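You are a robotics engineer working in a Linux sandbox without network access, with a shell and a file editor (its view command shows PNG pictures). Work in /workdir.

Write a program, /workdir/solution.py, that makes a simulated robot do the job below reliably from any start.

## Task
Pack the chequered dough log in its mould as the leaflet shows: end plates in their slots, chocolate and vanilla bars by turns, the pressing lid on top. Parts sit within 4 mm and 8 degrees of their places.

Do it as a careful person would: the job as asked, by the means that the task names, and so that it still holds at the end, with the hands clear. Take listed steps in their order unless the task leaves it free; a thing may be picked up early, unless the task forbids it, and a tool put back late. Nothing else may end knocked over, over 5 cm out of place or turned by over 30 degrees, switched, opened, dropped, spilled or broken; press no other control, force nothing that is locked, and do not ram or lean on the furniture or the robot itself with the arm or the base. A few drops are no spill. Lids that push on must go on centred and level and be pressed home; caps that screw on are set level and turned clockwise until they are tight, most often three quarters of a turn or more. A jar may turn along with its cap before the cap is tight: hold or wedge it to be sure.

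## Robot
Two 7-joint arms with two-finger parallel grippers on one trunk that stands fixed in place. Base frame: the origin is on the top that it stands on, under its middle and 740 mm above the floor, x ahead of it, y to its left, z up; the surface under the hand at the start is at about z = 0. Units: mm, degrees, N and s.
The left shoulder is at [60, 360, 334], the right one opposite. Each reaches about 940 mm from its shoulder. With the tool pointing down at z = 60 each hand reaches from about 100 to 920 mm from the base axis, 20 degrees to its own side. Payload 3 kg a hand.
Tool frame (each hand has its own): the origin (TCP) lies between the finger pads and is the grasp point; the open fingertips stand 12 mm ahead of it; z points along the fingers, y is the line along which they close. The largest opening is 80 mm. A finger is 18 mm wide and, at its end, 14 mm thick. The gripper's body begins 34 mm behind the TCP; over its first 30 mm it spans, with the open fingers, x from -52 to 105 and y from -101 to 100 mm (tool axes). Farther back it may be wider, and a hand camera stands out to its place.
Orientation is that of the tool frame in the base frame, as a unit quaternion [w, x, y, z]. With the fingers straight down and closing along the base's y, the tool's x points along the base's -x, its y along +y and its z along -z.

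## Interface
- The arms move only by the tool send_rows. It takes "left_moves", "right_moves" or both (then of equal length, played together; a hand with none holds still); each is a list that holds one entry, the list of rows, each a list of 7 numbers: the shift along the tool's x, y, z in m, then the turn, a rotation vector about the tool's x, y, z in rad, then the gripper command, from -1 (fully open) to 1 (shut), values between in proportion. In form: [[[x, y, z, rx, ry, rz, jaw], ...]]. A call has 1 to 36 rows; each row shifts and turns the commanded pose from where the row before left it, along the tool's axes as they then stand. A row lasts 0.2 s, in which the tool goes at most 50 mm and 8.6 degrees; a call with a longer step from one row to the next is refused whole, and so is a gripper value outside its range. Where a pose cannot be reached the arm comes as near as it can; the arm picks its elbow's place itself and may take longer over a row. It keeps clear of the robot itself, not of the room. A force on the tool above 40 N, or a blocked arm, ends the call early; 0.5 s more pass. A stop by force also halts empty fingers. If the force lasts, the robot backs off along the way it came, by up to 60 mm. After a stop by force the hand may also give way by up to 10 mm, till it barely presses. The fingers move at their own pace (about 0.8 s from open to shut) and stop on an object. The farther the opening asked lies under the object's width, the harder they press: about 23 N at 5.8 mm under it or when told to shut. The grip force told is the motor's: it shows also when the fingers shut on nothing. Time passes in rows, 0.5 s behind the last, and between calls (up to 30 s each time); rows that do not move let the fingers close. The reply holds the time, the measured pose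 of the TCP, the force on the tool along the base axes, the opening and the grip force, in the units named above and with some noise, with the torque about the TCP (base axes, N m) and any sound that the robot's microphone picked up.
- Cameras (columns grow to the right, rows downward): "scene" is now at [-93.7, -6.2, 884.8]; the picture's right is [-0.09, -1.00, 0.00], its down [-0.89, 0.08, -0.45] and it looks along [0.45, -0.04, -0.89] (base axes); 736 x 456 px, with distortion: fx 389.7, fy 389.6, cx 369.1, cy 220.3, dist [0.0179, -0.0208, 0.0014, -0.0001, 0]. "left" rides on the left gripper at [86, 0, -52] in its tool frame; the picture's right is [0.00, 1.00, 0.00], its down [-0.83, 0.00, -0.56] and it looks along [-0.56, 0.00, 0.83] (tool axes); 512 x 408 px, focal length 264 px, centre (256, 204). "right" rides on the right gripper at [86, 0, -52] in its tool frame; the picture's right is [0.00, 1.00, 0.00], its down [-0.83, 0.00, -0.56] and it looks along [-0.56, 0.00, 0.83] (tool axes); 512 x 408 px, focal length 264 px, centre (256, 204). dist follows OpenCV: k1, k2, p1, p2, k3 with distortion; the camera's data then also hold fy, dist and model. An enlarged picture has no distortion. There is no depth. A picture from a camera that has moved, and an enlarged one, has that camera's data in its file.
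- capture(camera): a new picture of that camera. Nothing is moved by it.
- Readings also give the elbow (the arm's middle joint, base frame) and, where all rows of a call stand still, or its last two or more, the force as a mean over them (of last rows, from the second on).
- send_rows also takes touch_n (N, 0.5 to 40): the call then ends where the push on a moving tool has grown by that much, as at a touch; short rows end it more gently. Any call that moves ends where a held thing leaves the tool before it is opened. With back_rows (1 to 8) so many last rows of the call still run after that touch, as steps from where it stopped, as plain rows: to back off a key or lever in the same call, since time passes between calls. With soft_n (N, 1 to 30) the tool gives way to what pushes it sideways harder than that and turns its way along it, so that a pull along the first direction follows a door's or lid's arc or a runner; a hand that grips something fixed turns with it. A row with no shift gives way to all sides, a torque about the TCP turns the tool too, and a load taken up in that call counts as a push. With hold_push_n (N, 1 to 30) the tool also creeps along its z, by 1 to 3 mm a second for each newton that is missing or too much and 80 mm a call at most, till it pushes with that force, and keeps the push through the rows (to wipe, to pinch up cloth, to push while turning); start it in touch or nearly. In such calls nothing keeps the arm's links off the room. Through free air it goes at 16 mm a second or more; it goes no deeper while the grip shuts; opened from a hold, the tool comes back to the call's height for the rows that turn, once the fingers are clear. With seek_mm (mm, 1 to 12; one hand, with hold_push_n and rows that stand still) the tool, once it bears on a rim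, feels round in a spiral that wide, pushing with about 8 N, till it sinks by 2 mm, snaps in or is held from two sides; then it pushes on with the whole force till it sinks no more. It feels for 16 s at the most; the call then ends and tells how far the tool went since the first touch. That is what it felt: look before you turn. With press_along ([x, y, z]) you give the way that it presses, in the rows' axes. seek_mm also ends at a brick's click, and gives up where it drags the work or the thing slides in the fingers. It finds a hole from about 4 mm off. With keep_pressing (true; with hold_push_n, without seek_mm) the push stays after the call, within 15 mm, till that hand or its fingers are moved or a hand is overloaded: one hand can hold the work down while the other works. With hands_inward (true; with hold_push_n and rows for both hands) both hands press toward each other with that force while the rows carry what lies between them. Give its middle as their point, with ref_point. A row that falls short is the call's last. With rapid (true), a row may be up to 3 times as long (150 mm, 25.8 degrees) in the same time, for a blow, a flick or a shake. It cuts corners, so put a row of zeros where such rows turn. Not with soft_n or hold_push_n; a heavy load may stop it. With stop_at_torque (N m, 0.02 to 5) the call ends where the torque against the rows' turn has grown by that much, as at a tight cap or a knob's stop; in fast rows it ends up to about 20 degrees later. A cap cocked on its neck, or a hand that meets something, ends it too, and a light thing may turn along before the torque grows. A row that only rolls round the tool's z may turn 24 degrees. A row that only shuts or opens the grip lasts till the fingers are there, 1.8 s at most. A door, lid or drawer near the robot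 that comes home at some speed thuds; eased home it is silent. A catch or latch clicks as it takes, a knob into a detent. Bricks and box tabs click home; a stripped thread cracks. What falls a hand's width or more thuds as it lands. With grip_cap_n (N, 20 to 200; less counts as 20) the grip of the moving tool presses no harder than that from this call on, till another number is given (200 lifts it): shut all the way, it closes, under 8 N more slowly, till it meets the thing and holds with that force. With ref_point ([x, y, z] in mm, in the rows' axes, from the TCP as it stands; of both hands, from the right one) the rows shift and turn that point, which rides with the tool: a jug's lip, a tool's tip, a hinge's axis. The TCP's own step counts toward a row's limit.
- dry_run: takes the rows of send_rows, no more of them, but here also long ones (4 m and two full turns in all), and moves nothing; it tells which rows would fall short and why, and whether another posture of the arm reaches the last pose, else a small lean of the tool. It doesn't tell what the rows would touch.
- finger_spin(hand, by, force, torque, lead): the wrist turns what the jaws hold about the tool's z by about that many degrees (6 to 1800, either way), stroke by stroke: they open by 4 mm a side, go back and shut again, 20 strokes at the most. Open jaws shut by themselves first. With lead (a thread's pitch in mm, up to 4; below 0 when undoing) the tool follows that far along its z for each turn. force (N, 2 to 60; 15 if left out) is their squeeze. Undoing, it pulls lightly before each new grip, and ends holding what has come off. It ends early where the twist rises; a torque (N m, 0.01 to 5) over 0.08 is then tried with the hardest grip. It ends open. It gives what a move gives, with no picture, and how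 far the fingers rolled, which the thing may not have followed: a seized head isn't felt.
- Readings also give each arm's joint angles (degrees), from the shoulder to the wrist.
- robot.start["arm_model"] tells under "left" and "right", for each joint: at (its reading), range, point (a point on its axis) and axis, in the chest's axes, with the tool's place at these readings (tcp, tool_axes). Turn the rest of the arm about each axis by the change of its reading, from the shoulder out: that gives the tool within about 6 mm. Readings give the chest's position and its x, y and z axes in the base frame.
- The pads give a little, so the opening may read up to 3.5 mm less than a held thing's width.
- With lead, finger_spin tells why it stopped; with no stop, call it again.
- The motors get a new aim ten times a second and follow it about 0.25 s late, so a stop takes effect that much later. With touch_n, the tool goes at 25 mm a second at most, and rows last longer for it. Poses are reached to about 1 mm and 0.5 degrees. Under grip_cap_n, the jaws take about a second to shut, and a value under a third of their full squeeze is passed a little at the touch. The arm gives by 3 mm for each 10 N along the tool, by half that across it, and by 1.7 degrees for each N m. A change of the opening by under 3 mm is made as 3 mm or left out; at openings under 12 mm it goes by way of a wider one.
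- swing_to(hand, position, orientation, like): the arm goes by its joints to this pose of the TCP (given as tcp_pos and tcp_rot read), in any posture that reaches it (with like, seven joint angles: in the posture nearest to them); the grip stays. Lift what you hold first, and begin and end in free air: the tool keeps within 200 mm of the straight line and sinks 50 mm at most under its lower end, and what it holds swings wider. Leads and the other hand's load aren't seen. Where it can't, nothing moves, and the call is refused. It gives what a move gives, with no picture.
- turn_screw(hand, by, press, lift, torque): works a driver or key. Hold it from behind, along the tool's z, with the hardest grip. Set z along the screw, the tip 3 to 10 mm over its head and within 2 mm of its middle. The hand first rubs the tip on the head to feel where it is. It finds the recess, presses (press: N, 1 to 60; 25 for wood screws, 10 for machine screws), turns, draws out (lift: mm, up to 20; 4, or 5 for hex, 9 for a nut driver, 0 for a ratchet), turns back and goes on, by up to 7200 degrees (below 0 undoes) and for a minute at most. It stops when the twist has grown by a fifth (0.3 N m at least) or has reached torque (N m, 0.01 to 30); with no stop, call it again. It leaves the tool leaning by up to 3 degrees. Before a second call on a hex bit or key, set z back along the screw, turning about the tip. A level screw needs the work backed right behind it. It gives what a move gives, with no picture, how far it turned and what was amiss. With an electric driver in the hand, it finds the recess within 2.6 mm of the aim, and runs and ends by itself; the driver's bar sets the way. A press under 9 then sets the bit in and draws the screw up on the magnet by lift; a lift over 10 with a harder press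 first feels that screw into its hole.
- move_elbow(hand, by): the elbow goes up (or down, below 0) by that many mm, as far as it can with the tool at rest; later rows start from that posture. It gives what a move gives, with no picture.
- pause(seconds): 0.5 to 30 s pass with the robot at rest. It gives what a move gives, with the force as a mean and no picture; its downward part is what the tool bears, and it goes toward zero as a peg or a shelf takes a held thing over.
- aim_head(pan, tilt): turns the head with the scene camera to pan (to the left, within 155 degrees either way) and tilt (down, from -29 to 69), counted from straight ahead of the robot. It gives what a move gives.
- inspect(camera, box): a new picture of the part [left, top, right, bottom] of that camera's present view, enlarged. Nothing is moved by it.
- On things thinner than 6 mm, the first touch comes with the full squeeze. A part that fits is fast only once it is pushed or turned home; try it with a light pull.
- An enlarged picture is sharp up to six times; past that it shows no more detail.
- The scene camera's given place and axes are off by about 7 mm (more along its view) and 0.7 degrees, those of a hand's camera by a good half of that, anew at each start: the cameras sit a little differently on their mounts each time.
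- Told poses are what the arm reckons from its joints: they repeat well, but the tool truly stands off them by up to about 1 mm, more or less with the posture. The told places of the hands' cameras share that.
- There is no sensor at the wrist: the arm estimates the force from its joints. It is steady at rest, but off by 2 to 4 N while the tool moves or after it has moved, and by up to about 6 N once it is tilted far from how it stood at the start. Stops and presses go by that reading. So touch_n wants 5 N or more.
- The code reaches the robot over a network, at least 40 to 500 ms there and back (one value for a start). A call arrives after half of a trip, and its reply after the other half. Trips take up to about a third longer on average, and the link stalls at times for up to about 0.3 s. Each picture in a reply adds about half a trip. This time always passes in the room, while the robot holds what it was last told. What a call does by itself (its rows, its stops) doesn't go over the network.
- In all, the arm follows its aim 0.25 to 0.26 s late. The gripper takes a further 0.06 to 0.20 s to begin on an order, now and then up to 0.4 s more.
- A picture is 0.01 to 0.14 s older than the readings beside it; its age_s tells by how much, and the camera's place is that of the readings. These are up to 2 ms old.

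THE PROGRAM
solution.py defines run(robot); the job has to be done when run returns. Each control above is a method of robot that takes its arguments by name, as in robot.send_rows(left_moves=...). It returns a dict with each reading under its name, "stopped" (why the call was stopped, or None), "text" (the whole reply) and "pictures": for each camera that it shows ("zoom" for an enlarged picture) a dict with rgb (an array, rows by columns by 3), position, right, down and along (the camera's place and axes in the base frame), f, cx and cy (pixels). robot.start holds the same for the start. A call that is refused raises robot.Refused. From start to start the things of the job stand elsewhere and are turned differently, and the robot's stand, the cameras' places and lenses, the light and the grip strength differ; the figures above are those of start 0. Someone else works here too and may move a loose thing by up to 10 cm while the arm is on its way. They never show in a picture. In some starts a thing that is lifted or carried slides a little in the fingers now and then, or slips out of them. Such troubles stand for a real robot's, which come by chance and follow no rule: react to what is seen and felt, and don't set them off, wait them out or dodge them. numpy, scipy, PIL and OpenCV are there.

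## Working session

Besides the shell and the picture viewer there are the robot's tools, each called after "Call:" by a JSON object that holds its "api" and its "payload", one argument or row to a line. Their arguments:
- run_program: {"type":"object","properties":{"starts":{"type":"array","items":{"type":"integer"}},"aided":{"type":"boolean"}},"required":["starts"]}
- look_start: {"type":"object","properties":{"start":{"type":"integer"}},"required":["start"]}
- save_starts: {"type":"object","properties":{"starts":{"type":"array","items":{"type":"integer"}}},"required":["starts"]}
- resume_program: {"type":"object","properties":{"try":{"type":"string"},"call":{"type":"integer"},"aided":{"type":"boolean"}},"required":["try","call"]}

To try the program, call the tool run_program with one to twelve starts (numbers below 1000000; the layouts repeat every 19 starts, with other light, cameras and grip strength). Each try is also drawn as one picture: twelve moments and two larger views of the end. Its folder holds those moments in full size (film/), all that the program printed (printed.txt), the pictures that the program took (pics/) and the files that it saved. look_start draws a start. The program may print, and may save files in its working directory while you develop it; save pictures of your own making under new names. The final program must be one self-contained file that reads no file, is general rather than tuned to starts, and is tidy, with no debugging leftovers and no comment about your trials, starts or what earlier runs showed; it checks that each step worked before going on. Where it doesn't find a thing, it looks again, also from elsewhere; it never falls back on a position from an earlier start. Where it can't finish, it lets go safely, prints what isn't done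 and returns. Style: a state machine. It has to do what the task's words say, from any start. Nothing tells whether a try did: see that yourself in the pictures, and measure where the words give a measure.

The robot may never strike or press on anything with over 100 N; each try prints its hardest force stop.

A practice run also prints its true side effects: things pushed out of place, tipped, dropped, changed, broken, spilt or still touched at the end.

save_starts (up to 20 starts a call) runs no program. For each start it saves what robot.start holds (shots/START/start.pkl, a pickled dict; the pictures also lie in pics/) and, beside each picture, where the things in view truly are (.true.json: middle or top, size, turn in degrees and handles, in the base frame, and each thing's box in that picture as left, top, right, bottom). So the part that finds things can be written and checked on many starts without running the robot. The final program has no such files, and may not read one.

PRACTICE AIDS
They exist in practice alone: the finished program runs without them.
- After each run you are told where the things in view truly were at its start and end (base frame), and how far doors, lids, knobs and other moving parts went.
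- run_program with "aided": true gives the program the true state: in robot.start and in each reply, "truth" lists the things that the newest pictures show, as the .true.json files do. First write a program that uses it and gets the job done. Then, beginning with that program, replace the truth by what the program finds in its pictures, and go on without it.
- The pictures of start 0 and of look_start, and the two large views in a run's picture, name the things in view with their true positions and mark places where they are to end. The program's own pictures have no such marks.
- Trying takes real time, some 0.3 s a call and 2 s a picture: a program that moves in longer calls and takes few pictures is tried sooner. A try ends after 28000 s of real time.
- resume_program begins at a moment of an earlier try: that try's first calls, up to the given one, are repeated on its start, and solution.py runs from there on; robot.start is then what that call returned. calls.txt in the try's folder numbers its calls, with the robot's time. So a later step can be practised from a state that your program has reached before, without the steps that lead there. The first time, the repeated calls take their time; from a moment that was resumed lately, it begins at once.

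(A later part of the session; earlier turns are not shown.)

```bash
cd /workdir; cat src/d_bench.py src/e_arm.py
```

```text
# ---------------------------------------------------------------- the bench

class Setback(Exception):
    """A step didn't work out."""


class Place:
    """Where a part belongs and, once it is packed, where it was seen to sit; both in the mould's frame."""

    def __init__(self, name, shape, pose):
        self.name, self.shape, self.pose, self.sits = name, shape, pose, None


def leaflet_order():
    """The places in the leaflet's order: end plates, three layers of three bars by turns, the lid."""
    plates = [Place(f'end plate {k + 1}', PLATE, flat(side * SLOT, 0, FLOOR + PLATE_HEIGHT / 2, 90)) for k, side in enumerate((1, -1))]
    bars = [Place(f'bar {k % 3 + 1} of layer {k // 3 + 1}', (CHOCOLATE, VANILLA)[k % 2],
                  flat(0, (k % 3 - 1) * LANE, FLOOR + (k // 3 + 0.5) * BAR_SIDE)) for k in range(9)]
    return plates + bars + [Place('pressing lid', LID, flat(0, 0, FLOOR + 3 * BAR_SIDE + LID_HEIGHT / 2))]


def around(point, reach):
    """The area within reach of a point, as low and high x and y."""
    return np.asarray(point)[:2] + np.outer(SIGNS, np.broadcast_to(reach, 2))


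class Bench:
    """What is known to stand on the table."""

    AREA = np.array([[120, -680], [650, 680]])
    BEYOND = Boxes.spanning(((350, 900), (-1200, 1200), (0, 1200)),     # the wall and other people's things, from the mould
                            *[((-300, 400), sorted((side * near, side * 1200)), (0, top))
                              for side in SIGNS for near, top in ((540, 70), (650, 280))])

    def __init__(self):
        self.mould, self.fixtures, self.loose, self.places = None, [], [], leaflet_order()
        self.tried = collections.Counter()     # how often each place, and each manner of getting at a part, was tried

    def open_places(self):
        return [place for place in self.places if place.sits is None]

    def things(self, but=None):
        packed = [Thing(place.shape, self.mould.pose @ place.sits) for place in self.places if place.sits is not None]
        return [thing for thing in [self.mould, *self.fixtures, *self.loose, *packed] if thing not in (but, None)]

    def all_of(self, shape):
        return [thing for thing in self.fixtures + self.loose if thing.shape is shape]

    def bulk(self, but=None):
        beyond = self.BEYOND.at(frame(self.mould.pose[:3, 3])) if self.mould else Boxes()
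        return bulk_of(self.things(but)) + TABLE + beyond

    def missing(self, shape):
        wanted = {LEAFLET: 1, BOARD: 2}.get(shape) or sum(place.shape is shape for place in self.open_places())
        return wanted - len(self.all_of(shape))

    def shortfall(self):
        return len(self.open_places()) - len(self.loose)

    def in_mould(self, part):
        return part.bulk.gap(Boxes.spanning(((-SLOT, SLOT), (-WALL, WALL), (FLOOR, 200))).at(self.mould.pose)) < 0

    def take(self, part):
        """Notes that a part is gone from where it lay; an end plate leaves its stand behind."""
        self.loose.remove(part)
        self.fixtures += [] if self.in_mould(part) else stands_of(part)

    def take_stock(self, view, cover, area=AREA):
        """Brings the things that a view shows up to date, and seeks the missing ones in it."""
        for board in self.all_of(BOARD):
            known = board.pose
            if fit(board, [view], self.things(board) + cover, (3, 3, 0.01, 0.01, 0.01, 0.5), (7, 4, 2.5, 1.5)) < 0.5:
                board.pose = known
        self.fixtures += seek(BOARD, view, around(self.mould.pose[:3, 3], (120, 400)), self.things() + cover, self.missing(BOARD))
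        for part in list(self.loose):
            self.review(part, view, self.things(part) + cover)
        for shape in [PLATE] * (not self.tried) + [VANILLA, CHOCOLATE, LID]:     # a plate that turns up later may stand on any edge
            self.loose += seek(shape, view, area, self.things() + cover, self.missing(shape))

    def patch_of(self, shape, view, cover, searched):
        """The spot where most of a shape's colour shows that no known thing accounts for, away from spots already searched."""
        spots = grid(self.AREA, 6, [25])
        spots = spots[np.abs(spots[:, 1] - self.mould.pose[1, 3]) < 520]
        for spot in searched:
            spots = spots[np.linalg.norm(spots - spot, axis=1) > 60]
        return spots[view.glow(shape, spots, [thing for thing in self.things() + cover if thing.shape not in (MOULD, BOARD)], 4).argmax()]

    def review(self, part, view, others):
        """Keeps the best pose known of a loose part, or forgets a part that is plainly gone."""
        distance, seen = apart(view.pose, part.pose)[0], Thing(part.shape, part.pose, part.tumbled)
        if not view.shows(part.bulk.corners).all() or not stands_free(part, view, others, 100):
            return
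        if distance > 0.7 * part.seen_from and support(part, [view], others) > SURE:
            return
        if sighting(seen, view, others) > 0:
            if distance < 1.5 * part.seen_from or max(apart(seen.pose, part.pose)) > 12:
                part.pose, part.seen_from = seen.pose, distance
        elif view.likeness(part.shape, part.pose[None], 5)[0] < 0.6:
            self.take(part)

    def review_mould(self, views):
        """Finds the part that is next in turn, if it sits in its place or lies elsewhere in the mould or on it."""
        place, area = self.open_places()[0], around(self.mould.pose[:3, 3], 100)
        self.loose = [part for part in self.loose if not self.in_mould(part)]
        best, others = Thing(place.shape, self.aim(place)), self.things()
        share = best_fit(best, views, others, [(best.pose @ frame((x, 0, 0)), (0.7, 2, 0.5, 0.5, 0.5, 2)) for x in (0, -1.5, 1.5)])
        if place.shape in HUES:     # deep in the mould, the hue tells more than the edges
            share = max(share, 0.7) * self.has_hue(best, views)
        levels = FLOOR + BAR_SIDE * np.arange(5) if place.shape is not PLATE else ()
        for view, level in itertools.product(views, levels):
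            for stray in seek(place.shape, view, area, others, int(share < 0.75), level):
                again = best_fit(stray, views, others, [(stray.pose, FREE)])
                if again > share + 0.1 and (place.shape not in HUES or self.has_hue(stray, views)):
                    best, share = stray, again
        self.loose += [best] * int(share > 0.65)

    def has_hue(self, bar, views):
        """Whether views of the mould show a bar's own hue where its top would be."""
        top = carry(bar.pose, grid(around((0, 0), (50, 4.5)), 4, [BAR_SIDE / 2 + 0.3]))
        posts = carry(self.mould.pose, [(a * x, b * 37, RIM) for a in SIGNS for b in SIGNS for x in range(30, 55, 4)])
        return np.linalg.norm(hue(views, top, self.things()) - hue(views, posts, []) - HUES[bar.shape]) < 0.125

    def ledge(self, place):
        """Where a plate can be laid across the posts beside its empty slot, to be taken anew."""
        return self.mould.pose @ frame((0.8 * place.pose[0, 3], 0, RIM + 2.5), turn(X, 90.0))

    def aim(self, place):
        """The pose to give a part at its place: a bar shares what its neighbour has left of the layer's width."""
        pose, k = place.pose.copy(), self.places.index(place)
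        if place.shape in (CHOCOLATE, VANILLA) and pose[1, 3] > -1:
            edge = Thing(place.shape, self.places[k - 1].sits).bulk.corners[:, 1].max()
            pose[1, 3] = edge + BAR_SIDE / 2 + 0.3 if pose[1, 3] < 1 else min((edge + WALL) / 2, WALL - BAR_SIDE / 2)
        return self.mould.pose @ pose

    def fits(self, place, part):
        """Whether a part was seen from near to sit in a place."""
        distance, angle = apart(nearest_twin(self.mould.pose @ place.pose, part.pose), part.pose)
        return distance < 3.2 and angle < 5 and part.seen_from < 350


# ---------------------------------------------------------------- the arms

class Arm:
    """One arm with its gripper and camera."""

    PARK = np.array([0.0, -45, 0, 115, 0, 110, 0])
    CAMERA_PLACE = 86.4, 0, -52.2
    HAND_ENDS = np.array([[0, 104, -40], [0, -104, -40], [0, 104, -95], [0, -104, -95], [105, 0, -60], [0, 0, 0]], float)
    RADII = np.array([60.0] * 4 + [10.0] * 6)     # of the two wrist joints, the forearm, the elbow and the hand's ends

    def __init__(self, robot, name):
        self.robot, self.name, self.opening = robot, name, 80.0
        self.joints = Kinematics(robot.start['arm_model'][name], np.array(robot.start['chest position']))
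        self.shoulder = self.joints.point[1]
        parked = Boxes.spanning(((-65, 65), (-130, 130), (-65, 65)), ((-250, 300), (-110, 110), (230, 700)))
        self.other_arm = parked.at(frame(self.shoulder * (1, -1, 1)))
        self.camera, self.bias = Camera(robot, name), np.zeros(3)
        self.read(robot.start)
        self.mount = frame(self.CAMERA_PLACE, (inverse(self.pose) @ Camera.pose_in(robot.start['pictures'][name]))[:3, :3])

    def read(self, reply, asked=None):
        """Takes in a reply. Rows go on from the commanded pose: the one asked for, if the tool has got there."""
        w, x, y, z = reply[f'{self.name}_tcp_rot']
        self.pose = frame(reply[f'{self.name}_tcp_pos'] + self.bias, Rotation.from_quat([x, y, z, w]).as_matrix())
        self.q, self.width = np.array(reply[f'{self.name}_joint angles']), reply[f'{self.name}_grip_width']
        self.holds = self.width > 1.5 and reply[f'{self.name}_grasp_force'] > 0.3
        reached = asked is not None and not reply['stopped'] and max(apart(asked, self.pose)) < 2
        self.commanded = between(asked, self.pose, 0.3) if reached else self.pose
        return reply['stopped']

    @property
    def hand(self):
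        return Thing(hand_shape(round(self.width)), self.pose)

    def look(self, points, tiles=1):
        """A view from the hand; from then on the tool's place is reckoned as that view's camera tells it."""
        view = self.camera.look(self.pose @ self.mount, points, tiles)
        shift = (view.told @ inverse(self.mount) - self.pose)[:3, 3]
        self.bias, self.pose, self.commanded = self.bias + shift, frame(shift) @ self.pose, frame(shift) @ self.commanded
        return view

    def rows(self, poses):
        steps = [inverse(A) @ B for A, B in zip([self.commanded] + poses, poses)]
        return [[*(S[:3, 3] / 1000).tolist(), *np.radians(turn_vector(S[:3, :3])).tolist(), 1 - self.opening / 40] for S in steps]

    def try_move(self, *way, step=25.0, **options):
        """Moves the tool straight from pose to pose; gives why it was stopped, if it was."""
        poses, stopped = glide([self.commanded, *way], step), None
        while poses and not stopped:
            part, poses = poses[:36], poses[36:]
            stopped = self.read(self.robot.send_rows(**{f'{self.name}_moves': [self.rows(part)]}, **options), part[-1])
        return stopped

    def move(self, *way, step=25.0):
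        stopped = self.try_move(*way, step=step)
        if stopped or max(apart(self.pose, way[-1])) > 4:
            raise Setback(stopped or f'the {self.name} arm fell short')

    def ease(self, pose):
        """Moves the tool gently to a pose; a touch just before it counts as being there."""
        stopped = self.try_move(pose, touch_n=7)
        if max(apart(self.pose, pose)) > 2.5 or (stopped and 'force' not in stopped):
            raise Setback(stopped or f'the {self.name} arm fell short')

    def can_follow(self, way):
        """Whether the robot finds that the tool can go along a way from where it is."""
        rows = self.rows(glide([self.commanded, *way], 150, 45))
        verdict = self.robot.dry_run(**{f'{self.name}_moves': [rows[:36]]})
        return not verdict.get(f'{self.name} hand would fall short')

    def set_jaws(self, opening):
        self.opening = opening
        return self.try_move(self.commanded)

    def ready_jaws(self, opening):
        """Opens the empty jaws from fully shut: they move in whole mm from there, so that a soft grip comes out exact."""
        self.set_jaws(0.0)
        self.set_jaws(opening)

    def room(self, chain, tall):
        """For each chain, how many mm the arm keeps from the robot's own body and from tall things."""
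        points, _, tcp, tool = chain
        limbs = np.stack([points[:, 6], points[:, 5], (points[:, 5] + points[:, 3]) / 2, points[:, 3]], 1)
        balls = np.concatenate([limbs, tcp[:, None] + apply(tool[:, None], self.HAND_ENDS)], 1)
        room = self.other_arm.distance(balls)
        room[:, 1:4] = np.minimum(room[:, 1:4], tall.distance(limbs[:, 1:]))
        columns = [(self.shoulder * (1, side, height), radius) for side in SIGNS for height, radius in ((1, 85), (0.35, 102))]
        for top, radius in columns + [((0, 0, 900), 35)]:
            room = np.minimum(room, np.linalg.norm(np.maximum(balls - top, (-1e4, -1e4, 0)), axis=-1) - radius)
        return (room - self.RADII).min(1)

    def follow(self, q, way, tall):
        """Takes postures along a way of the tool; gives the margin that each keeps, in degrees, and its last posture."""
        q, margin = q.copy(), np.full(len(q), 30.0)
        for pose in glide(way + way[-1:], 35, 11):
            live = margin > 0
            if not live.any():
                break
            chain = self.joints.forward(q[live])
            step = self.joints.step(chain, pose)
            q[live] += step
            margin[live] = np.min([margin[live], self.joints.slack(q[live]), self.room(chain, tall) / 2, 35 - np.abs(step).max(1)], 0)
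        return margin, q

    def through(self, way_in, way_on, tall):
        """The postures in which the tool can come along one way and go on by another: the first, their margins, the last."""
        q = self.joints.postures(way_in[-1], 6)
        margin, first = self.follow(q, way_in[::-1], tall)
        onward, last = self.follow(q[margin > 3], way_in[-1:] + way_on, tall)
        return first[margin > 3], np.minimum(margin[margin > 3], onward), last

    def swing(self, goal, obstacles):
        """Takes the empty hand to a posture through free air, if need be by way of folded postures."""
        def path(route, step):
            legs = zip([self.q] + route, route)
            return [q for a, b in legs for q in np.linspace(a, b, int(np.ceil(np.abs(b - a).max() / step)) + 1)[1:]]

        def toll(route):
            q = np.array(path(route, 4))
            gap = min(hand_shape(80).bulk.at(*self.joints.poses(q)).gap(obstacles), self.room(self.joints.forward(q), obstacles).min() + 30)
            return len(q) + 20 * max(0, 50 - gap)

        for attempt in range(3):
            if np.abs(goal - self.q).max() < 3:
                return
            here, there = (np.array([q[0], *self.PARK[1:6], q[6]]) for q in (self.q, goal))
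            route = sorted([[goal], [here, goal], [there, goal], [here, there, goal]], key=toll)[attempt]
            with contextlib.suppress(self.robot.Refused):
                for q in path(route, 50 / (1 + attempt)):
                    self.swing_to(q)
                return
        raise Setback(f'the {self.name} arm finds no way')

    def swing_to(self, q):
        pose = self.joints.poses(q)[0]
        x, y, z, w = Rotation.from_matrix(pose[:3, :3]).as_quat().tolist()
        stopped = self.read(self.robot.swing_to(hand=self.name, position=pose[:3, 3].tolist(), orientation=[w, x, y, z], like=q.tolist()))
        if stopped:
            raise Setback(stopped)
```

```bash
cd /workdir; cat src/f_plan.py
```

```text
# ---------------------------------------------------------------- planning

class Hold:
    """A way to hold a kind of part by its two faces.

    height: of the TCP over its middle; thickness: between the fingers; shut: the opening that holds it;
    pitches: by which the tool may lean; offset: of the TCP toward the side that it leans to.
    """

    yaw = 0

    def __init__(self, height, thickness, shut, pitches, offset=0.0):
        self.height, self.thickness, self.shut, self.pitches, self.offset = height, thickness, shut, pitches, offset
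        self.loose = thickness + 10

    def reach(self, pitch):
        return self.offset

    def grip(self, twin, pitch):
        """The tool's pose in the part's frame."""
        upright = TWINS[twin] @ flat(0, 0, self.height + abs(pitch) / 20, self.yaw) @ DOWNWARD
        return upright @ frame((-np.sign(pitch) * self.reach(pitch), 0, 0), turn(Y, pitch))


class EdgeHold(Hold):
    """A way to hold a plate across its width; with no offset, the fingertips reach just to the middle of its thickness."""

    yaw = 90

    def reach(self, pitch):
        return self.offset + np.abs(turn(Y, pitch)[0]) @ (10.5, 0, 12)


BAR_HOLD = Hold(13.5, 18, 17.45, (0, -10, 10, -20, 20, -30, 30))     # any tighter would dent the dough
HOLDS = {CHOCOLATE: [BAR_HOLD], VANILLA: [BAR_HOLD], LID: [Hold(9, 18, 0, (0, -15, 15))],
         PLATE: [Hold(33, 5, 0, (0, -10, 10)), Hold(31, 5, 0, (-30, 30, -45, 45, -60, 60, -75, 75), 18), EdgeHold(32, 65, 0, (-30, 30, -45, 45), -5)]}
PINCHES = [EdgeHold(height, 65, 0, (-90, 90, -75, 75, -105, 105, -60, 60), -0.6) for height in (-4, 12, 28)]     # for a plate on its face
CARRY, CHECK = PLATE_TOP + 20, 200.0     # how high a carried part's underside goes, and the TCP for a look into the mould
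NEAR, FAR = 45.0, 190.0                  # how far behind its grasp the hand looks at a part
LONGEST_DROP = 14.0
AWKWARD = 45.0                           # the cost of a plan from which a nudge first may pay


def backed(tool, by, aside=0.0):
    return tool @ frame((0, aside, -by))


def overlook(spot, tool):
    """The upright pose with the tool's yaw from which its camera looks down on a spot."""
    return flat(*spot[:2, 3], CHECK, angle_about(Z, Y, tool[:3, 1])) @ DOWNWARD @ frame((-30, 0, 0))


def lean_of(tool):
    """By how much a tool points otherwise than straight down."""
    return np.degrees(np.arccos(np.clip(-tool[2, 2], -1, 1)))


def posture_costs(q, margin):
    """What postures cost for being twisted and for the small margin that they keep on a way."""
    return np.where(margin > 3, 2 * np.maximum(15 - margin, 0) + np.abs(q[:, [0, 2, 4]]).sum(1) / 40, np.inf)


class Plan:
    """How an arm takes a part to a seat.

    grip: the tool's pose in the part's frame; play: how much wider than the part the jaws come, and aside: how far off centre;
    sense: which way round the tool turns on the way; posture: the arm's at the first pose; cost: how awkward it all is.
    """

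    def __init__(self, arm, part, hold, grip, play, aside):
        self.arm, self.part, self.hold, self.grip, self.aside = arm, part, hold, grip, aside
        self.opening = hold.thickness + play
        self.seat = self.sense = self.posture = self.cost = self.manner = None

    @property
    def grasp(self):
        return backed(self.part.pose @ self.grip, 0, self.aside)

    @property
    def load(self):
        """The bulk of the hand with the part in it."""
        return hand_shape(self.hold.thickness).bulk + self.part.shape.bulk.at(inverse(self.grip))

    def level(self, tool, height):
        """The tool's pose at the level where its load's underside is at a height."""
        return raised(tool, height - self.load.at(tool).corners[:, 2].min())

    def way_in(self):
        return [backed(self.grasp, FAR, 40), backed(self.grasp, NEAR), self.grasp]

    def way_up(self):
        free = raised(self.grasp, 20)
        return [free, self.level(free, max(CARRY, self.part.bulk.corners[:, 2].min() + 30))]

    def way_over(self, start):
        """From a pose at carrying height to the same height over the seat."""
        end, middle = self.level(self.seat @ self.grip, CARRY), 150 * self.sense
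        yaw = (angle_about(Z, start[:3, 1], end[:3, 1]) - middle + 180) % 360 - 180 + middle
        rest = turn_vector(start[:3, :3].T @ turn(Z, -yaw) @ end[:3, :3])
        way = [frame(start[:3, 3] + s * (end - start)[:3, 3], turn(Z, s * yaw) @ start[:3, :3] @ turn_by(s * rest))
               for s in (0.25, 0.5, 0.75)]
        return [max(pose, self.level(pose, CARRY), key=lambda T: T[2, 3]) for pose in way] + [end]

    def pick_gap(self, obstacles):
        """How clear the open hand stays of other things on its way in and up."""
        return hand_shape(self.opening).bulk.at(*glide(self.way_in() + self.way_up(), 25)).gap(obstacles, 8)

    def drop(self, obstacles):
        """How far over the seat the part has to be let go for the hand to be clear."""
        hand = (hand_shape(self.hold.thickness).bulk + hand_shape(self.hold.loose).bulk).at(self.seat @ self.grip)
        drop = 1.0
        while drop <= LONGEST_DROP and (lack := 1.4 - hand.at(frame((0, 0, drop))).gap(obstacles, 5)) > 0.05:
            drop += max(lack, 0.5)
        return drop

    def way_on(self, start, drop):
        """From carrying height to the seat and up again."""
        way, release = self.way_over(start), raised(self.seat @ self.grip, drop)
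        return way + [release, way[-1], overlook(self.seat, release)]

    def way_ahead(self, obstacles):
        """All that follows the first look at the part."""
        way_up = self.way_up()
        return self.way_in()[1:] + way_up + self.way_on(way_up[-1], self.drop(obstacles))

    def route(self, seat, obstacles):
        """Chooses the seat's twin, sense and posture; gives what they cost in drop and joint margins, infinite if none will do."""
        way_up, tall, best = self.way_up(), obstacles.tall(), (np.inf, None, None, None)
        first, margin, q = self.arm.through(self.way_in(), way_up, tall)
        seats = [twin for twin in seat @ TWINS if lean_of(twin @ self.grip) < 95]
        for self.seat, self.sense in itertools.product(seats, SIGNS) if (margin > 3).any() else ():
            drop = self.drop(obstacles)
            way = way_up[-1:] + self.way_on(way_up[-1], drop)
            if drop > LONGEST_DROP or self.load.at(*glide(way[:5], 40, 15)).gap(obstacles, 8) < 8:
                continue
            least = np.minimum(margin, self.arm.follow(q, way, tall)[0])
            costs = posture_costs(first, least) + drop / 2 + apart(way[0], way[1])[1] / 15
            best = min(best, (costs.min(), self.seat, self.sense, first[costs.argmin()]), key=lambda option: option[0])
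        cost, self.seat, self.sense, self.posture = best
        return cost


def clearest_pick(arm, part, hold, grip, obstacles):
    """Of the ways to come at a part for this grip, the plainest that keeps the hand clear; and its cost."""
    best = np.inf, None
    for play, aside, toll in (10, 0, 0), (5, 0, 6), (14, -4, 8), (14, 4, 8):
        if toll < best[0]:
            plan = Plan(arm, part, hold, grip, play, aside)
            gap = plan.pick_gap(obstacles)
            if gap > 1.5:
                best = min(best, (toll + 3 * (8 - gap), plan), key=lambda option: option[0])
    return best


def manner_of(part, *details):
    """A name for a way of getting at a part where it lies, to count how often that was tried."""
    return *np.round(part.pose[:2, 3] / 40), *details


def best_plan(bench, arms, parts, seat, holds=None):
    """The cheapest plan that takes one of the parts to a seat, or None; what was tried before costs more."""
    def options():
        for arm, part, twin in itertools.product(arms, parts, range(len(TWINS))):
            stretch = abs(np.linalg.norm((part.pose[:3, 3] - arm.shoulder)[:2]) - 430)
            for hold in holds or HOLDS[part.shape]:
                for pitch in hold.pitches:
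                    grip, manner = hold.grip(twin, pitch), manner_of(part, arm, hold, twin, pitch)
                    if (lean := lean_of(part.pose @ grip)) < 70:
                        yield max(min(map(lean_of, seat @ TWINS @ grip)), lean - 20) / 2 + stretch / 40 + 15 * bench.tried[manner], manner, arm, part, hold, grip

    best, least = None, np.inf
    for toll, manner, arm, part, hold, grip in sorted(options(), key=lambda option: option[0]):
        if toll + 12 > least:
            break
        obstacles = bench.bulk(part)
        cost, plan = clearest_pick(arm, part, hold, grip, obstacles)
        if toll + cost + 12 < least:
            plan.cost = toll + cost + plan.route(seat, obstacles)
            if plan.cost < least:
                best, least, plan.manner = plan, plan.cost, manner
    return best


class Push:
    """How an arm shoves a part along one of its own axes, with the fingers shut.

    heading, length: of the shove; yaw, lean: of the tool against it; rise: of the fingertips over the middle of the part's side.
    """

    opening = shut = 0.0

    def __init__(self, part, heading, length, yaw, lean, rise):
        self.part, self.heading, self.length, self.yaw, self.lean, self.rise = part, heading, length, yaw, lean, rise
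        self.arm = self.posture = self.cost = self.manner = None

    def track(self):
        """The part's poses on its way, as seen from above."""
        return [self.part.pose, frame(self.length * levelled(self.part.pose)[:3, :3] @ self.heading) @ self.part.pose]

    def stroke(self, obstacles=None):
        """The tool's poses from the start of the shove to its end, and backed off from there."""
        body, hand, way = self.part.bulk, hand_shape(0).bulk, levelled(self.part.pose)[:3, :3] @ self.heading
        side = carry(body.poses[0], -self.heading * body.halves[0])
        start = flat(*(side - 22 * way), angle_about(Z, X, way)) @ frame(R=turn_by(self.lean) @ turn(Z, self.yaw)) @ backed(DOWNWARD, 12)
        start = raised(start, side[2] + self.rise - hand.at(start).corners[:, 2].min())
        travel = self.length + hand.at(start).gap(body)
        return [frame(way * by) @ start for by in (0, travel, travel - 6)]

    def way_in(self):
        start = self.stroke()[0]
        return [backed(start, FAR), raised(start, 70), start]

    def way_ahead(self, obstacles):
        stroke = self.stroke(obstacles)
        clear = raised(stroke[-1], 30)
        return [self.way_in()[1], *stroke, clear, backed(clear, 140)]

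    def pick_gap(self, obstacles):
        """How clear the hand stays of other things, and of the part while it comes down."""
        hand, way_in = hand_shape(self.opening).bulk, self.way_in()
        way = way_in[:1] + self.way_ahead(obstacles)
        return min(hand.at(*glide(way, 15)).gap(obstacles, 8), hand.at(*glide(way_in, 15)).gap(self.part.bulk, 8))


class Drag(Push):
    """How an arm draws a bar out of a tight corner by one end, while the other end trails.

    swing: by which the bar first turns about its trailing end; length: by which it then goes along itself, toward heading.
    """

    HOLD = Hold(11.5, BAR_SIDE, BAR_HOLD.shut, (0, -15, 15, -30, 30, -45, 45))
    opening, shut = HOLD.loose, HOLD.shut

    def __init__(self, part, heading, length, swing, yaw, lean):
        super().__init__(part, heading, length, yaw, lean, 35.0)
        self.swing, self.grip = swing, frame(46 * heading + abs(lean[0]) / 4 * Z, turn(X, lean[0])) @ self.HOLD.grip(yaw // 180, lean[1])

    def track(self):
        heel = frame(carry(self.part.pose, -BAR_LENGTH / 2 * self.heading))
        poses = [heel @ flat(0, 0, 0, yaw) @ inverse(heel) @ self.part.pose for yaw in np.linspace(0, self.swing, 4)]
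        return poses + [frame(self.length * levelled(poses[-1])[:3, :3] @ self.heading) @ poses[-1]]

    def stroke(self, obstacles):
        """The tool's poses from the grasp to the release, and backed off from there."""
        *poses, end = self.track()
        release = raised(come_to_rest(self.part.shape, at_height(end, 25), obstacles) @ self.grip, 3)
        return [self.way_in()[-1], *[raised(T, self.rise) for T in (*poses @ self.grip, release)], release, backed(release, 25)]

    def way_in(self):
        near = backed(self.part.pose @ self.grip, NEAR)
        return [raised(near, 120), near, self.part.pose @ self.grip]


def best_manner(bench, arms, part, manners):
    """Of the ways to give a part one nudge, each with its toll, the cheapest that an arm can follow; or None."""
    best, least, obstacles = None, np.inf, bench.bulk(part)
    for toll, nudge in manners:
        if toll + 6 < least and (gap := nudge.pick_gap(obstacles)) > 2.5:
            for arm in arms:
                manner = manner_of(part, arm, nudge.yaw, str(nudge.lean))
                first, margin, _ = arm.through(nudge.way_in(), nudge.way_ahead(obstacles)[2:], obstacles.tall())
                costs = posture_costs(first, margin) + toll + 2 * max(5 - gap, 0) + 15 * bench.tried[manner]
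                if costs.min(initial=np.inf) < least:
                    best, least = nudge, costs.min()
                    nudge.arm, nudge.posture, nudge.cost, nudge.manner = arm, first[costs.argmin()], least, manner
    return best


def pushes(part, heading, length):
    half = part.shape.bulk.halves[0, 2]
    leans = [0 * X] + [sign * by * axis for by in (12, 25, 42) for axis in (X, Y) for sign in SIGNS]
    for lean, rise, yaw in itertools.product(leans, (5 - half, half - 4.5), (0, -90, 90)):
        yield np.abs(lean).max() / 2 + (rise + half) / 3, Push(part, heading, length, yaw, lean, rise)


def drags(part, heading, length, swing):
    for roll, pitch, yaw in itertools.product((0, -15, 15), Drag.HOLD.pitches, (0, 180)):
        yield abs(roll) / 2 + abs(pitch) / 4, Drag(part, heading, length, swing, yaw, (roll, pitch))


def slide(part, track, obstacles, lift):
    """Where a part comes to lie after a track; None if something that it cannot climb by lift is in its way."""
    pose = part.pose
    for ahead in glide(track, 10):
        pose = frame((*(ahead - pose)[:2, 3], 0)) @ frame(pose[:3, 3], turn(Z, yaw_of(ahead) - yaw_of(pose)) @ pose[:3, :3])
        if part.shape.bulk.at(raised(pose, lift)).gap(obstacles) < 0:
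            return None
        pose = come_to_rest(part.shape, raised(pose, lift - 3), obstacles)
    return pose


def nudges(bench, arms, part):
    """For each push and drag that a part has room for: how cramped it would then lie, where, and the ways to go about it."""
    obstacles, hold = bench.bulk(part), HOLDS[part.shape][0]
    kinds = [(pushes, 3, choice) for choice in itertools.product((X, -X, Y, -Y), (40, 70, 100)) if part.shape is not PLATE]
    kinds += [(drags, 13, choice) for choice in itertools.product((X, -X), (0, 50, 100), (0, -30, 30, -55, 55)) if hold is BAR_HOLD]
    for manners, lift, choice in kinds:
        end = slide(part, next(manners(part, *choice))[1].track(), obstacles, lift)
        if end is not None and max(apart(end, part.pose)) > 20:
            gap = max(hand_shape(hold.loose).bulk.at(end @ hold.grip(twin, 0)).gap(obstacles, 8) for twin in (0, 1))
            near = min(np.linalg.norm((end[:3, 3] - arm.shoulder)[:2]) for arm in arms)
            cramped = 3 * (8 - gap) + max(280 - near, 0) / 3 + apart(end, bench.mould.pose)[0] / 30
            yield cramped + tilt_of(end) / 2 + sum(apart(end, part.pose)) / 15, end, part, manners(part, *choice)


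def best_nudge(bench, arms, parts, seat, least=np.inf):
    """The nudge after which one of the parts is easiest to take to a seat, or else lies most in the open; or None."""
    best, weighed = None, 0
    for cramped, end, part, manners in sorted((option for part in parts for option in nudges(bench, arms, part)), key=lambda o: o[0]):
        nudge = best_manner(bench, arms, part, manners) if weighed < 5 else None
        if nudge:
            start, part.pose = part.pose, end
            plan = best_plan(bench, arms, [part], seat)
            part.pose, weighed = start, weighed + (1 if plan else 0.5)
            cost = (nudge.cost + cramped) / 3 + (plan.cost if plan else 200)
            if cost < least:
                best, least = nudge, cost
    return best


def lane_push(bench, arms, part, place):
    """The shove that takes a bar which lies in the right layer over to its place, or None."""
    off = carry(inverse(part.pose), bench.aim(place)[:3, 3])
    if part.shape in (PLATE, LID) or abs(off[2]) > 4 or abs(off[1]) < 2.5:
        return None
    return best_manner(bench, arms, part, pushes(part, np.sign(off[1]) * Y, abs(off[1]) - 0.5))
```

```bash
cd /workdir; cat src/g_job.py
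```

```text
# ---------------------------------------------------------------- the job

class Job:
    """The state machine: each state is a method that does one step, checks it and gives the next state."""

    MOST_SETBACKS, MOST_ATTEMPTS = 30, 16     # in all, and for one place

    def __init__(self, robot):
        self.robot, self.bench = robot, Bench()
        self.arms, self.scene = [Arm(robot, 'right'), Arm(robot, 'left')], Camera(robot, 'scene')
        self.place = self.plan = None
        self.trail = []        # the tool's way since it shut on a part
        self.doubt = False     # whether something may have changed in the mould
        self.unfound = 0       # how many parts a whole search has failed to find

    def run(self):
        state, setbacks = self.get_bearings, 0
        while state:
            try:
                state = state()
            except (Setback, self.robot.Refused) as trouble:
                print(f'setback in {state.__name__}: {trouble}')
                setbacks += 1
                state = None if state == self.finish else self.recover if setbacks < self.MOST_SETBACKS else self.finish
        left = [place.name for place in self.bench.open_places()]
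        print('not done: ' + ', '.join(left) if left else 'the log is packed')

    # ---- getting about and looking

    def park(self, but=None):
        for arm in self.arms:
            if arm is not but:
                arm.swing(Arm.PARK, self.bench.bulk())

    def stand(self, arm, *way):
        """Swings an arm to the first pose of a way, in a posture from which it can follow the rest."""
        q, obstacles = arm.joints.postures(way[0]), self.bench.bulk()
        margin = arm.follow(q, list(way), obstacles.tall())[0]
        if not (margin > 3).any() or hand_shape(80).bulk.at(*glide(way[:1] + way)).gap(obstacles) < 15:
            raise Setback(f'the {arm.name} arm cannot get there')
        self.park(but=arm)
        arm.swing(q[np.argmin(posture_costs(q, margin))], obstacles)

    def scene_view(self, pan=0.0):
        self.park()
        self.robot.aim_head(pan=pan, tilt=62.0)
        pose = Camera.pose_in(self.robot.capture(camera='scene')['pictures']['scene'])
        return self.scene.look(pose, block(*Bench.AREA.T, (0, 100)), tiles=2)

    def lookouts(self):
        """Views of the bench from one standpoint after another, each with what is known to be in its way."""
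        yield self.scene_view(), [Thing(UPPER_ARM, frame(arm.shoulder)) for arm in self.arms]
        for (x, y, yaw), arm in itertools.product(((360, 200, 90), (400, 380, -90), (380, 100, 0)), self.arms):
            side = np.sign(arm.shoulder[1])
            with contextlib.suppress(Setback):
                self.stand(arm, flat(x, side * y, 330, side * yaw) @ DOWNWARD)
                yield arm.look(carry(arm.pose, block((-500, 100), (-400, 400), (330, 331))), tiles=2), [arm.hand]

    def look_round(self, arm, spot, yaw, points):
        """Three views of some points, from a hand that turns over a spot."""
        way, views = [flat(*spot[:2], height, yaw + by) @ DOWNWARD for height, by in ((220, -80), (160, 0), (170, 80))], []
        self.stand(arm, *way)
        for pose in way:
            arm.move(pose, step=35)
            views.append(arm.look(points))
        return views

    def examine(self, shape, spot):
        """Seeks a fallen part about a spot, with whichever hand can turn over it."""
        arms = sorted(self.arms, key=lambda arm: -spot[1] * arm.shoulder[1])
        for shift, yaw, arm in itertools.product((0 * X, 60 * X, -60 * X), (0, 90, -90, 180), arms):
            with contextlib.suppress(Setback):
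                views = self.look_round(arm, spot + shift, yaw, block(*around(spot, 90).T, (0, 100)))
                part = seek_tumbled(shape, views, around(spot, 70), self.bench.things())
                self.bench.loose += [part] if part else []
                return

    def calibrate(self, arm):
        """Finds the mould and the correction of an arm's camera from three sides of the mould."""
        mould = self.bench.mould
        views = self.look_round(arm, mould.pose[:3, 3], 0, mould.bulk.corners)
        if correct_camera(mould, views, (10, 10, 0.001, 0.001, 0.001, 3)) < 0.7:
            raise Setback(f'the {arm.name} camera does not show the mould where it was')

    def see_part(self, view):
        """Fits the part that is to be picked anew; gives by how many mm or degrees it is off from before."""
        part, before = self.plan.part, self.plan.part.pose
        if settle(part, [view], self.bench.things(part) + [self.plan.arm.hand]) < SURE:
            part.pose = before
            self.bench.take(part)
            return np.inf
        return max(apart(before, part.pose))

    def see_held(self, view):
        """Finds how the part sits in the fingers."""
        plan = self.plan
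        plan.part.pose = plan.arm.pose @ inverse(plan.grip)
        if settle_held(plan.part, view, plan.arm.hand) < (SURE if plan.arm.holds else 0.8):
            raise Setback(f'the {plan.part.shape.name} has slipped')
        plan.grip = inverse(plan.part.pose) @ plan.arm.pose

    def see_mould(self, views, cover):
        """Fits the mould anew; gives the motion from where it was thought to be."""
        mould = self.bench.mould
        known, others = mould.pose, self.bench.things(mould) + cover
        mould.pose = flat(*known[:2, 3], 0, yaw_of(known))
        if fit(mould, views, others, (3, 3, 0.7, 0.01, 0.01, 1), (3, 2, 1.2, 0.8)) < SURE:
            found = seek(MOULD, views[0], around(known[:3, 3], 120), cover)
            if not found:
                mould.pose = known
                raise Setback('the mould is not where it was')
            mould.pose = nearest_twin(found[0].pose, known)
        return mould.pose @ inverse(known)

    # ---- the states

    def get_bearings(self):
        """Finds the mould and the leaflet, corrects the cameras on the mould, and takes stock."""
        bench = self.bench
        for view, cover in self.lookouts():
            found = seek(MOULD, view, np.array([[200, -400], [560, 400]]), cover)
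            bench.fixtures += seek(LEAFLET, view, np.array([[380, -500], [720, 500]]), found + cover, bench.missing(LEAFLET))
            if found:
                break
        else:
            return self.finish
        bench.mould = Thing(MOULD, nearest_twin(found[0].pose, flat(0, 0, 0, 90)))
        for arm in self.arms:
            self.calibrate(arm)
        if view.camera is self.scene:
            correct_camera(bench.mould, [view], np.full(6, 0.001))
        for leaflet in bench.all_of(LEAFLET):
            settle(leaflet, [view], [bench.mould])
        bench.take_stock(view, cover)
        return self.search if bench.missing(BOARD) else self.choose

    def search(self):
        """Looks from one place after another till the boards and all parts that are still to be packed are known."""
        bench, searched = self.bench, collections.defaultdict(list)
        for count, (view, cover) in enumerate(self.lookouts()):
            bench.take_stock(view, cover)
            for shape in [shape for shape in [PLATE] + [VANILLA, CHOCOLATE] * (count > 1) if bench.missing(shape) > 0]:
                searched[shape].append(bench.patch_of(shape, view, cover, searched[shape]))
                self.examine(shape, searched[shape][-1])
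            if not bench.shortfall() and not bench.missing(BOARD):
                break
        self.unfound = bench.shortfall()
        self.doubt = self.unfound > 0 and self.plan is not None
        return self.choose

    def choose(self):
        """Ticks off a part that sits in its place, or plans how to get one there."""
        bench = self.bench
        if not bench.open_places():
            return self.finish
        self.place = place = bench.open_places()[0]
        self.unfound = min(self.unfound, bench.shortfall())
        if self.doubt or bench.shortfall() > self.unfound:
            return self.revisit if self.doubt else self.search
        strays = [part for part in bench.all_of(place.shape) if bench.in_mould(part)]
        if strays and bench.fits(place, strays[0]):
            bench.loose.remove(strays[0])
            place.sits = inverse(bench.mould.pose) @ strays[0].pose
            return self.choose
        bench.tried[place] += 1
        if bench.tried[place] > self.MOST_ATTEMPTS:
            return self.finish
        parts, seat = strays or bench.all_of(place.shape), bench.aim(place)
        plan = (strays and lane_push(bench, self.arms, strays[0], place)) or best_plan(bench, self.arms, parts, seat)
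        if place.shape is PLATE:
            plan = plan or best_plan(bench, self.arms, parts, bench.ledge(place), PINCHES)
        elif not plan or bench.tried[place] % 5 == 0:
            plan = best_nudge(bench, self.arms, parts, seat) or plan
        elif plan.cost > AWKWARD:
            plan = best_nudge(bench, self.arms, parts, seat, plan.cost) or plan
        if not plan:
            return self.revisit if strays and self.plan else self.search
        self.plan = plan
        bench.tried[plan.manner] += 1
        return self.approach

    def approach(self):
        """Brings the hand over the part, and looks at that and its neighbours."""
        bench, plan = self.bench, self.plan
        arm, part = plan.arm, plan.part
        self.park(but=arm)
        arm.swing(plan.posture, bench.bulk())
        arm.ready_jaws(plan.opening)
        area = around(part.pose[:3, 3], 130)
        view = arm.look(block(*area.T, (0, 60)))
        off = self.see_part(view)
        bench.take_stock(view, [arm.hand], area)
        self.doubt = bench.in_mould(part) and (isinstance(plan, Push) or part not in bench.loose)
        if off > 20 or part not in bench.loose:
            return self.choose
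        self.vet_plan()
        return self.close_in if plan.opening else self.nudge

    def close_in(self):
        """Lines the hand up on the part by sight, from near."""
        plan = self.plan
        for _ in range(3):
            plan.arm.move(plan.way_in()[1], step=30)
            off = self.see_part(plan.arm.look(plan.part.bulk.grown(15).corners))
            if off > 25:
                raise Setback(f'the {plan.part.shape.name} is no longer where it was')
            self.vet_plan()
            if off < 3:
                break
        return self.nudge if isinstance(plan, Push) else self.grasp

    def vet_plan(self):
        plan, obstacles = self.plan, self.bench.bulk(self.plan.part)
        if plan.pick_gap(obstacles) < 0.5 or not plan.arm.can_follow(plan.way_ahead(obstacles)):
            raise Setback(f'the {plan.arm.name} hand has no room at the {plan.part.shape.name}')

    def nudge(self):
        """Shoves or drags the part to where it is better placed, and looks where it has got to."""
        bench, plan = self.bench, self.plan
        arm, part = plan.arm, plan.part
        near, start, *way, back, clear, far = plan.way_ahead(bench.bulk(part))
        arm.move(near, between(near, start, 0.5))
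        arm.ease(start)
        arm.set_jaws(plan.shut)
        arm.try_move(*way, touch_n=7)
        arm.set_jaws(plan.opening)
        short = frame((*(arm.pose - way[-1])[:2, 3], 0))
        part.pose, part.seen_from = short @ plan.track()[-1], np.inf
        arm.move(*arm.commanded @ inverse(way[-1]) @ [back, clear], step=12)
        arm.try_move(short @ far)
        area = around(part.pose[:3, 3], 130)
        bench.take_stock(arm.look(block(*area.T, (0, 60))), [arm.hand], area)
        return self.choose

    def grasp(self):
        """Takes the part and lifts it."""
        bench, plan = self.bench, self.plan
        arm, part = plan.arm, plan.part
        arm.move(backed(plan.grasp, 24))
        arm.ease(plan.grasp)
        plan.grip = inverse(part.pose) @ backed(arm.pose, 0, -plan.aside)
        way_up = plan.way_up()
        self.trail = [plan.grasp, *way_up]
        bench.take(part)
        arm.set_jaws(plan.hold.shut)
        arm.move(way_up[0], step=8)
        arm.move(way_up[1], step=20)
        self.see_held(arm.look(part.shape.bulk.grown(15).at(arm.pose @ inverse(plan.grip)).corners))
        return self.bring

    def bring(self):
        """Carries the part to just over the mould, and lines it up there by sight."""
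        plan = self.plan
        arm, part = plan.arm, plan.part
        self.trail += plan.way_over(arm.commanded)
        arm.move(*self.trail[3:], step=22)
        height = 6 + (RIM if part.shape is PLATE else PLATE_TOP)
        for _ in range(3):
            arm.move(plan.level(plan.seat @ plan.grip, height), step=12)
            part.pose = arm.pose @ inverse(plan.grip)
            view = arm.look(bulk_of([part, self.bench.mould]).corners)
            self.see_held(view)
            plan.seat = self.see_mould([view], [part, arm.hand]) @ plan.seat
            if max(apart(arm.pose, at_height(plan.seat @ plan.grip, arm.pose[2, 3]))) < 2.5:
                return self.lower
        raise Setback(f'the {part.shape.name} does not keep still in the fingers')

    def lower(self):
        """Lowers the part to its seat and lets go."""
        bench, plan = self.bench, self.plan
        arm, drop = plan.arm, plan.drop(bench.bulk())
        if drop > LONGEST_DROP:
            raise Setback(f'the {plan.part.shape.name} has slid too far in the fingers')
        release = raised(plan.seat @ plan.grip, drop)
        off_wall = frame(-0.06 * self.place.pose[1, 3] * bench.mould.pose[:3, 1])
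        arm.move(at_height(off_wall @ release, arm.commanded[2, 3]))
        arm.ease(raised(off_wall @ release, 13))
        arm.move(raised(release, 12))
        arm.ease(release)
        self.doubt = plan.hold not in PINCHES
        self.let_go(arm)
        bench.loose += [] if self.doubt else [Thing(PLATE, plan.seat, tumbled=True)]
        return self.check if self.doubt else self.choose

    def let_go(self, arm):
        arm.set_jaws(self.plan.hold.loose)
        self.trail = []
        arm.move(raised(arm.commanded, 25), step=10)
        arm.move(at_height(arm.commanded, max(arm.pose[2, 3], PLATE_TOP + 50)))

    def revisit(self):
        """Brings a hand over the mould for another look into it."""
        mould = self.bench.mould.pose
        self.stand(self.plan.arm, *[overlook(mould @ frame((0, aside, 0)), mould @ TWINS[1]) for aside in (0, 60, -60)])
        return self.check

    def check(self):
        """Looks into the mould from two sides, for the part that is in turn."""
        bench, arm = self.bench, self.plan.arm
        lane, views = self.place.pose[1, 3], []
        for aside in (lane, 60 if lane < 1 else -60):
            arm.try_move(overlook(bench.mould.pose @ frame((0, aside, 0)), arm.commanded))
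            views.append(arm.look(bench.mould.bulk.corners))
        self.see_mould(views, [Thing(self.place.shape, bench.aim(self.place))])
        bench.review_mould(views)
        self.doubt = False
        return self.choose

    def recover(self):
        """Puts back what is still held, and gets the hand clear for a new look."""
        if self.plan:
            arm = self.plan.arm
            self.doubt |= np.linalg.norm((arm.pose - self.bench.mould.pose)[:2, 3]) < 130 and bool(self.trail)
            arm.try_move(backed(arm.pose, 25), at_height(backed(arm.pose, 25), max(arm.pose[2, 3] + 25, CHECK)), step=12)
        if self.trail:
            self.put_back()
        return self.choose if all(arm.camera.corrected for arm in self.arms) else self.get_bearings

    def put_back(self):
        """Goes back the way that the part came and opens there; a little higher if the part may have fallen."""
        plan, (start, *way) = self.plan, self.trail
        arm = plan.arm
        reached = int(np.argmin([np.linalg.norm((pose - arm.pose)[:2, 3]) + apart(pose, arm.pose)[1] for pose in way[1:]]))
        arm.move(*[max(pose, plan.level(pose, CARRY), key=lambda T: T[2, 3]) for pose in way[reached + 1:0:-1]], step=22)
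        arm.try_move(raised(start, 25), touch_n=7)
        if arm.holds:
            arm.try_move(raised(start, 1), touch_n=7)
        self.let_go(arm)

    def finish(self):
        if self.trail:
            self.put_back()
        self.park()


def run(robot):
    Job(robot).run()
```

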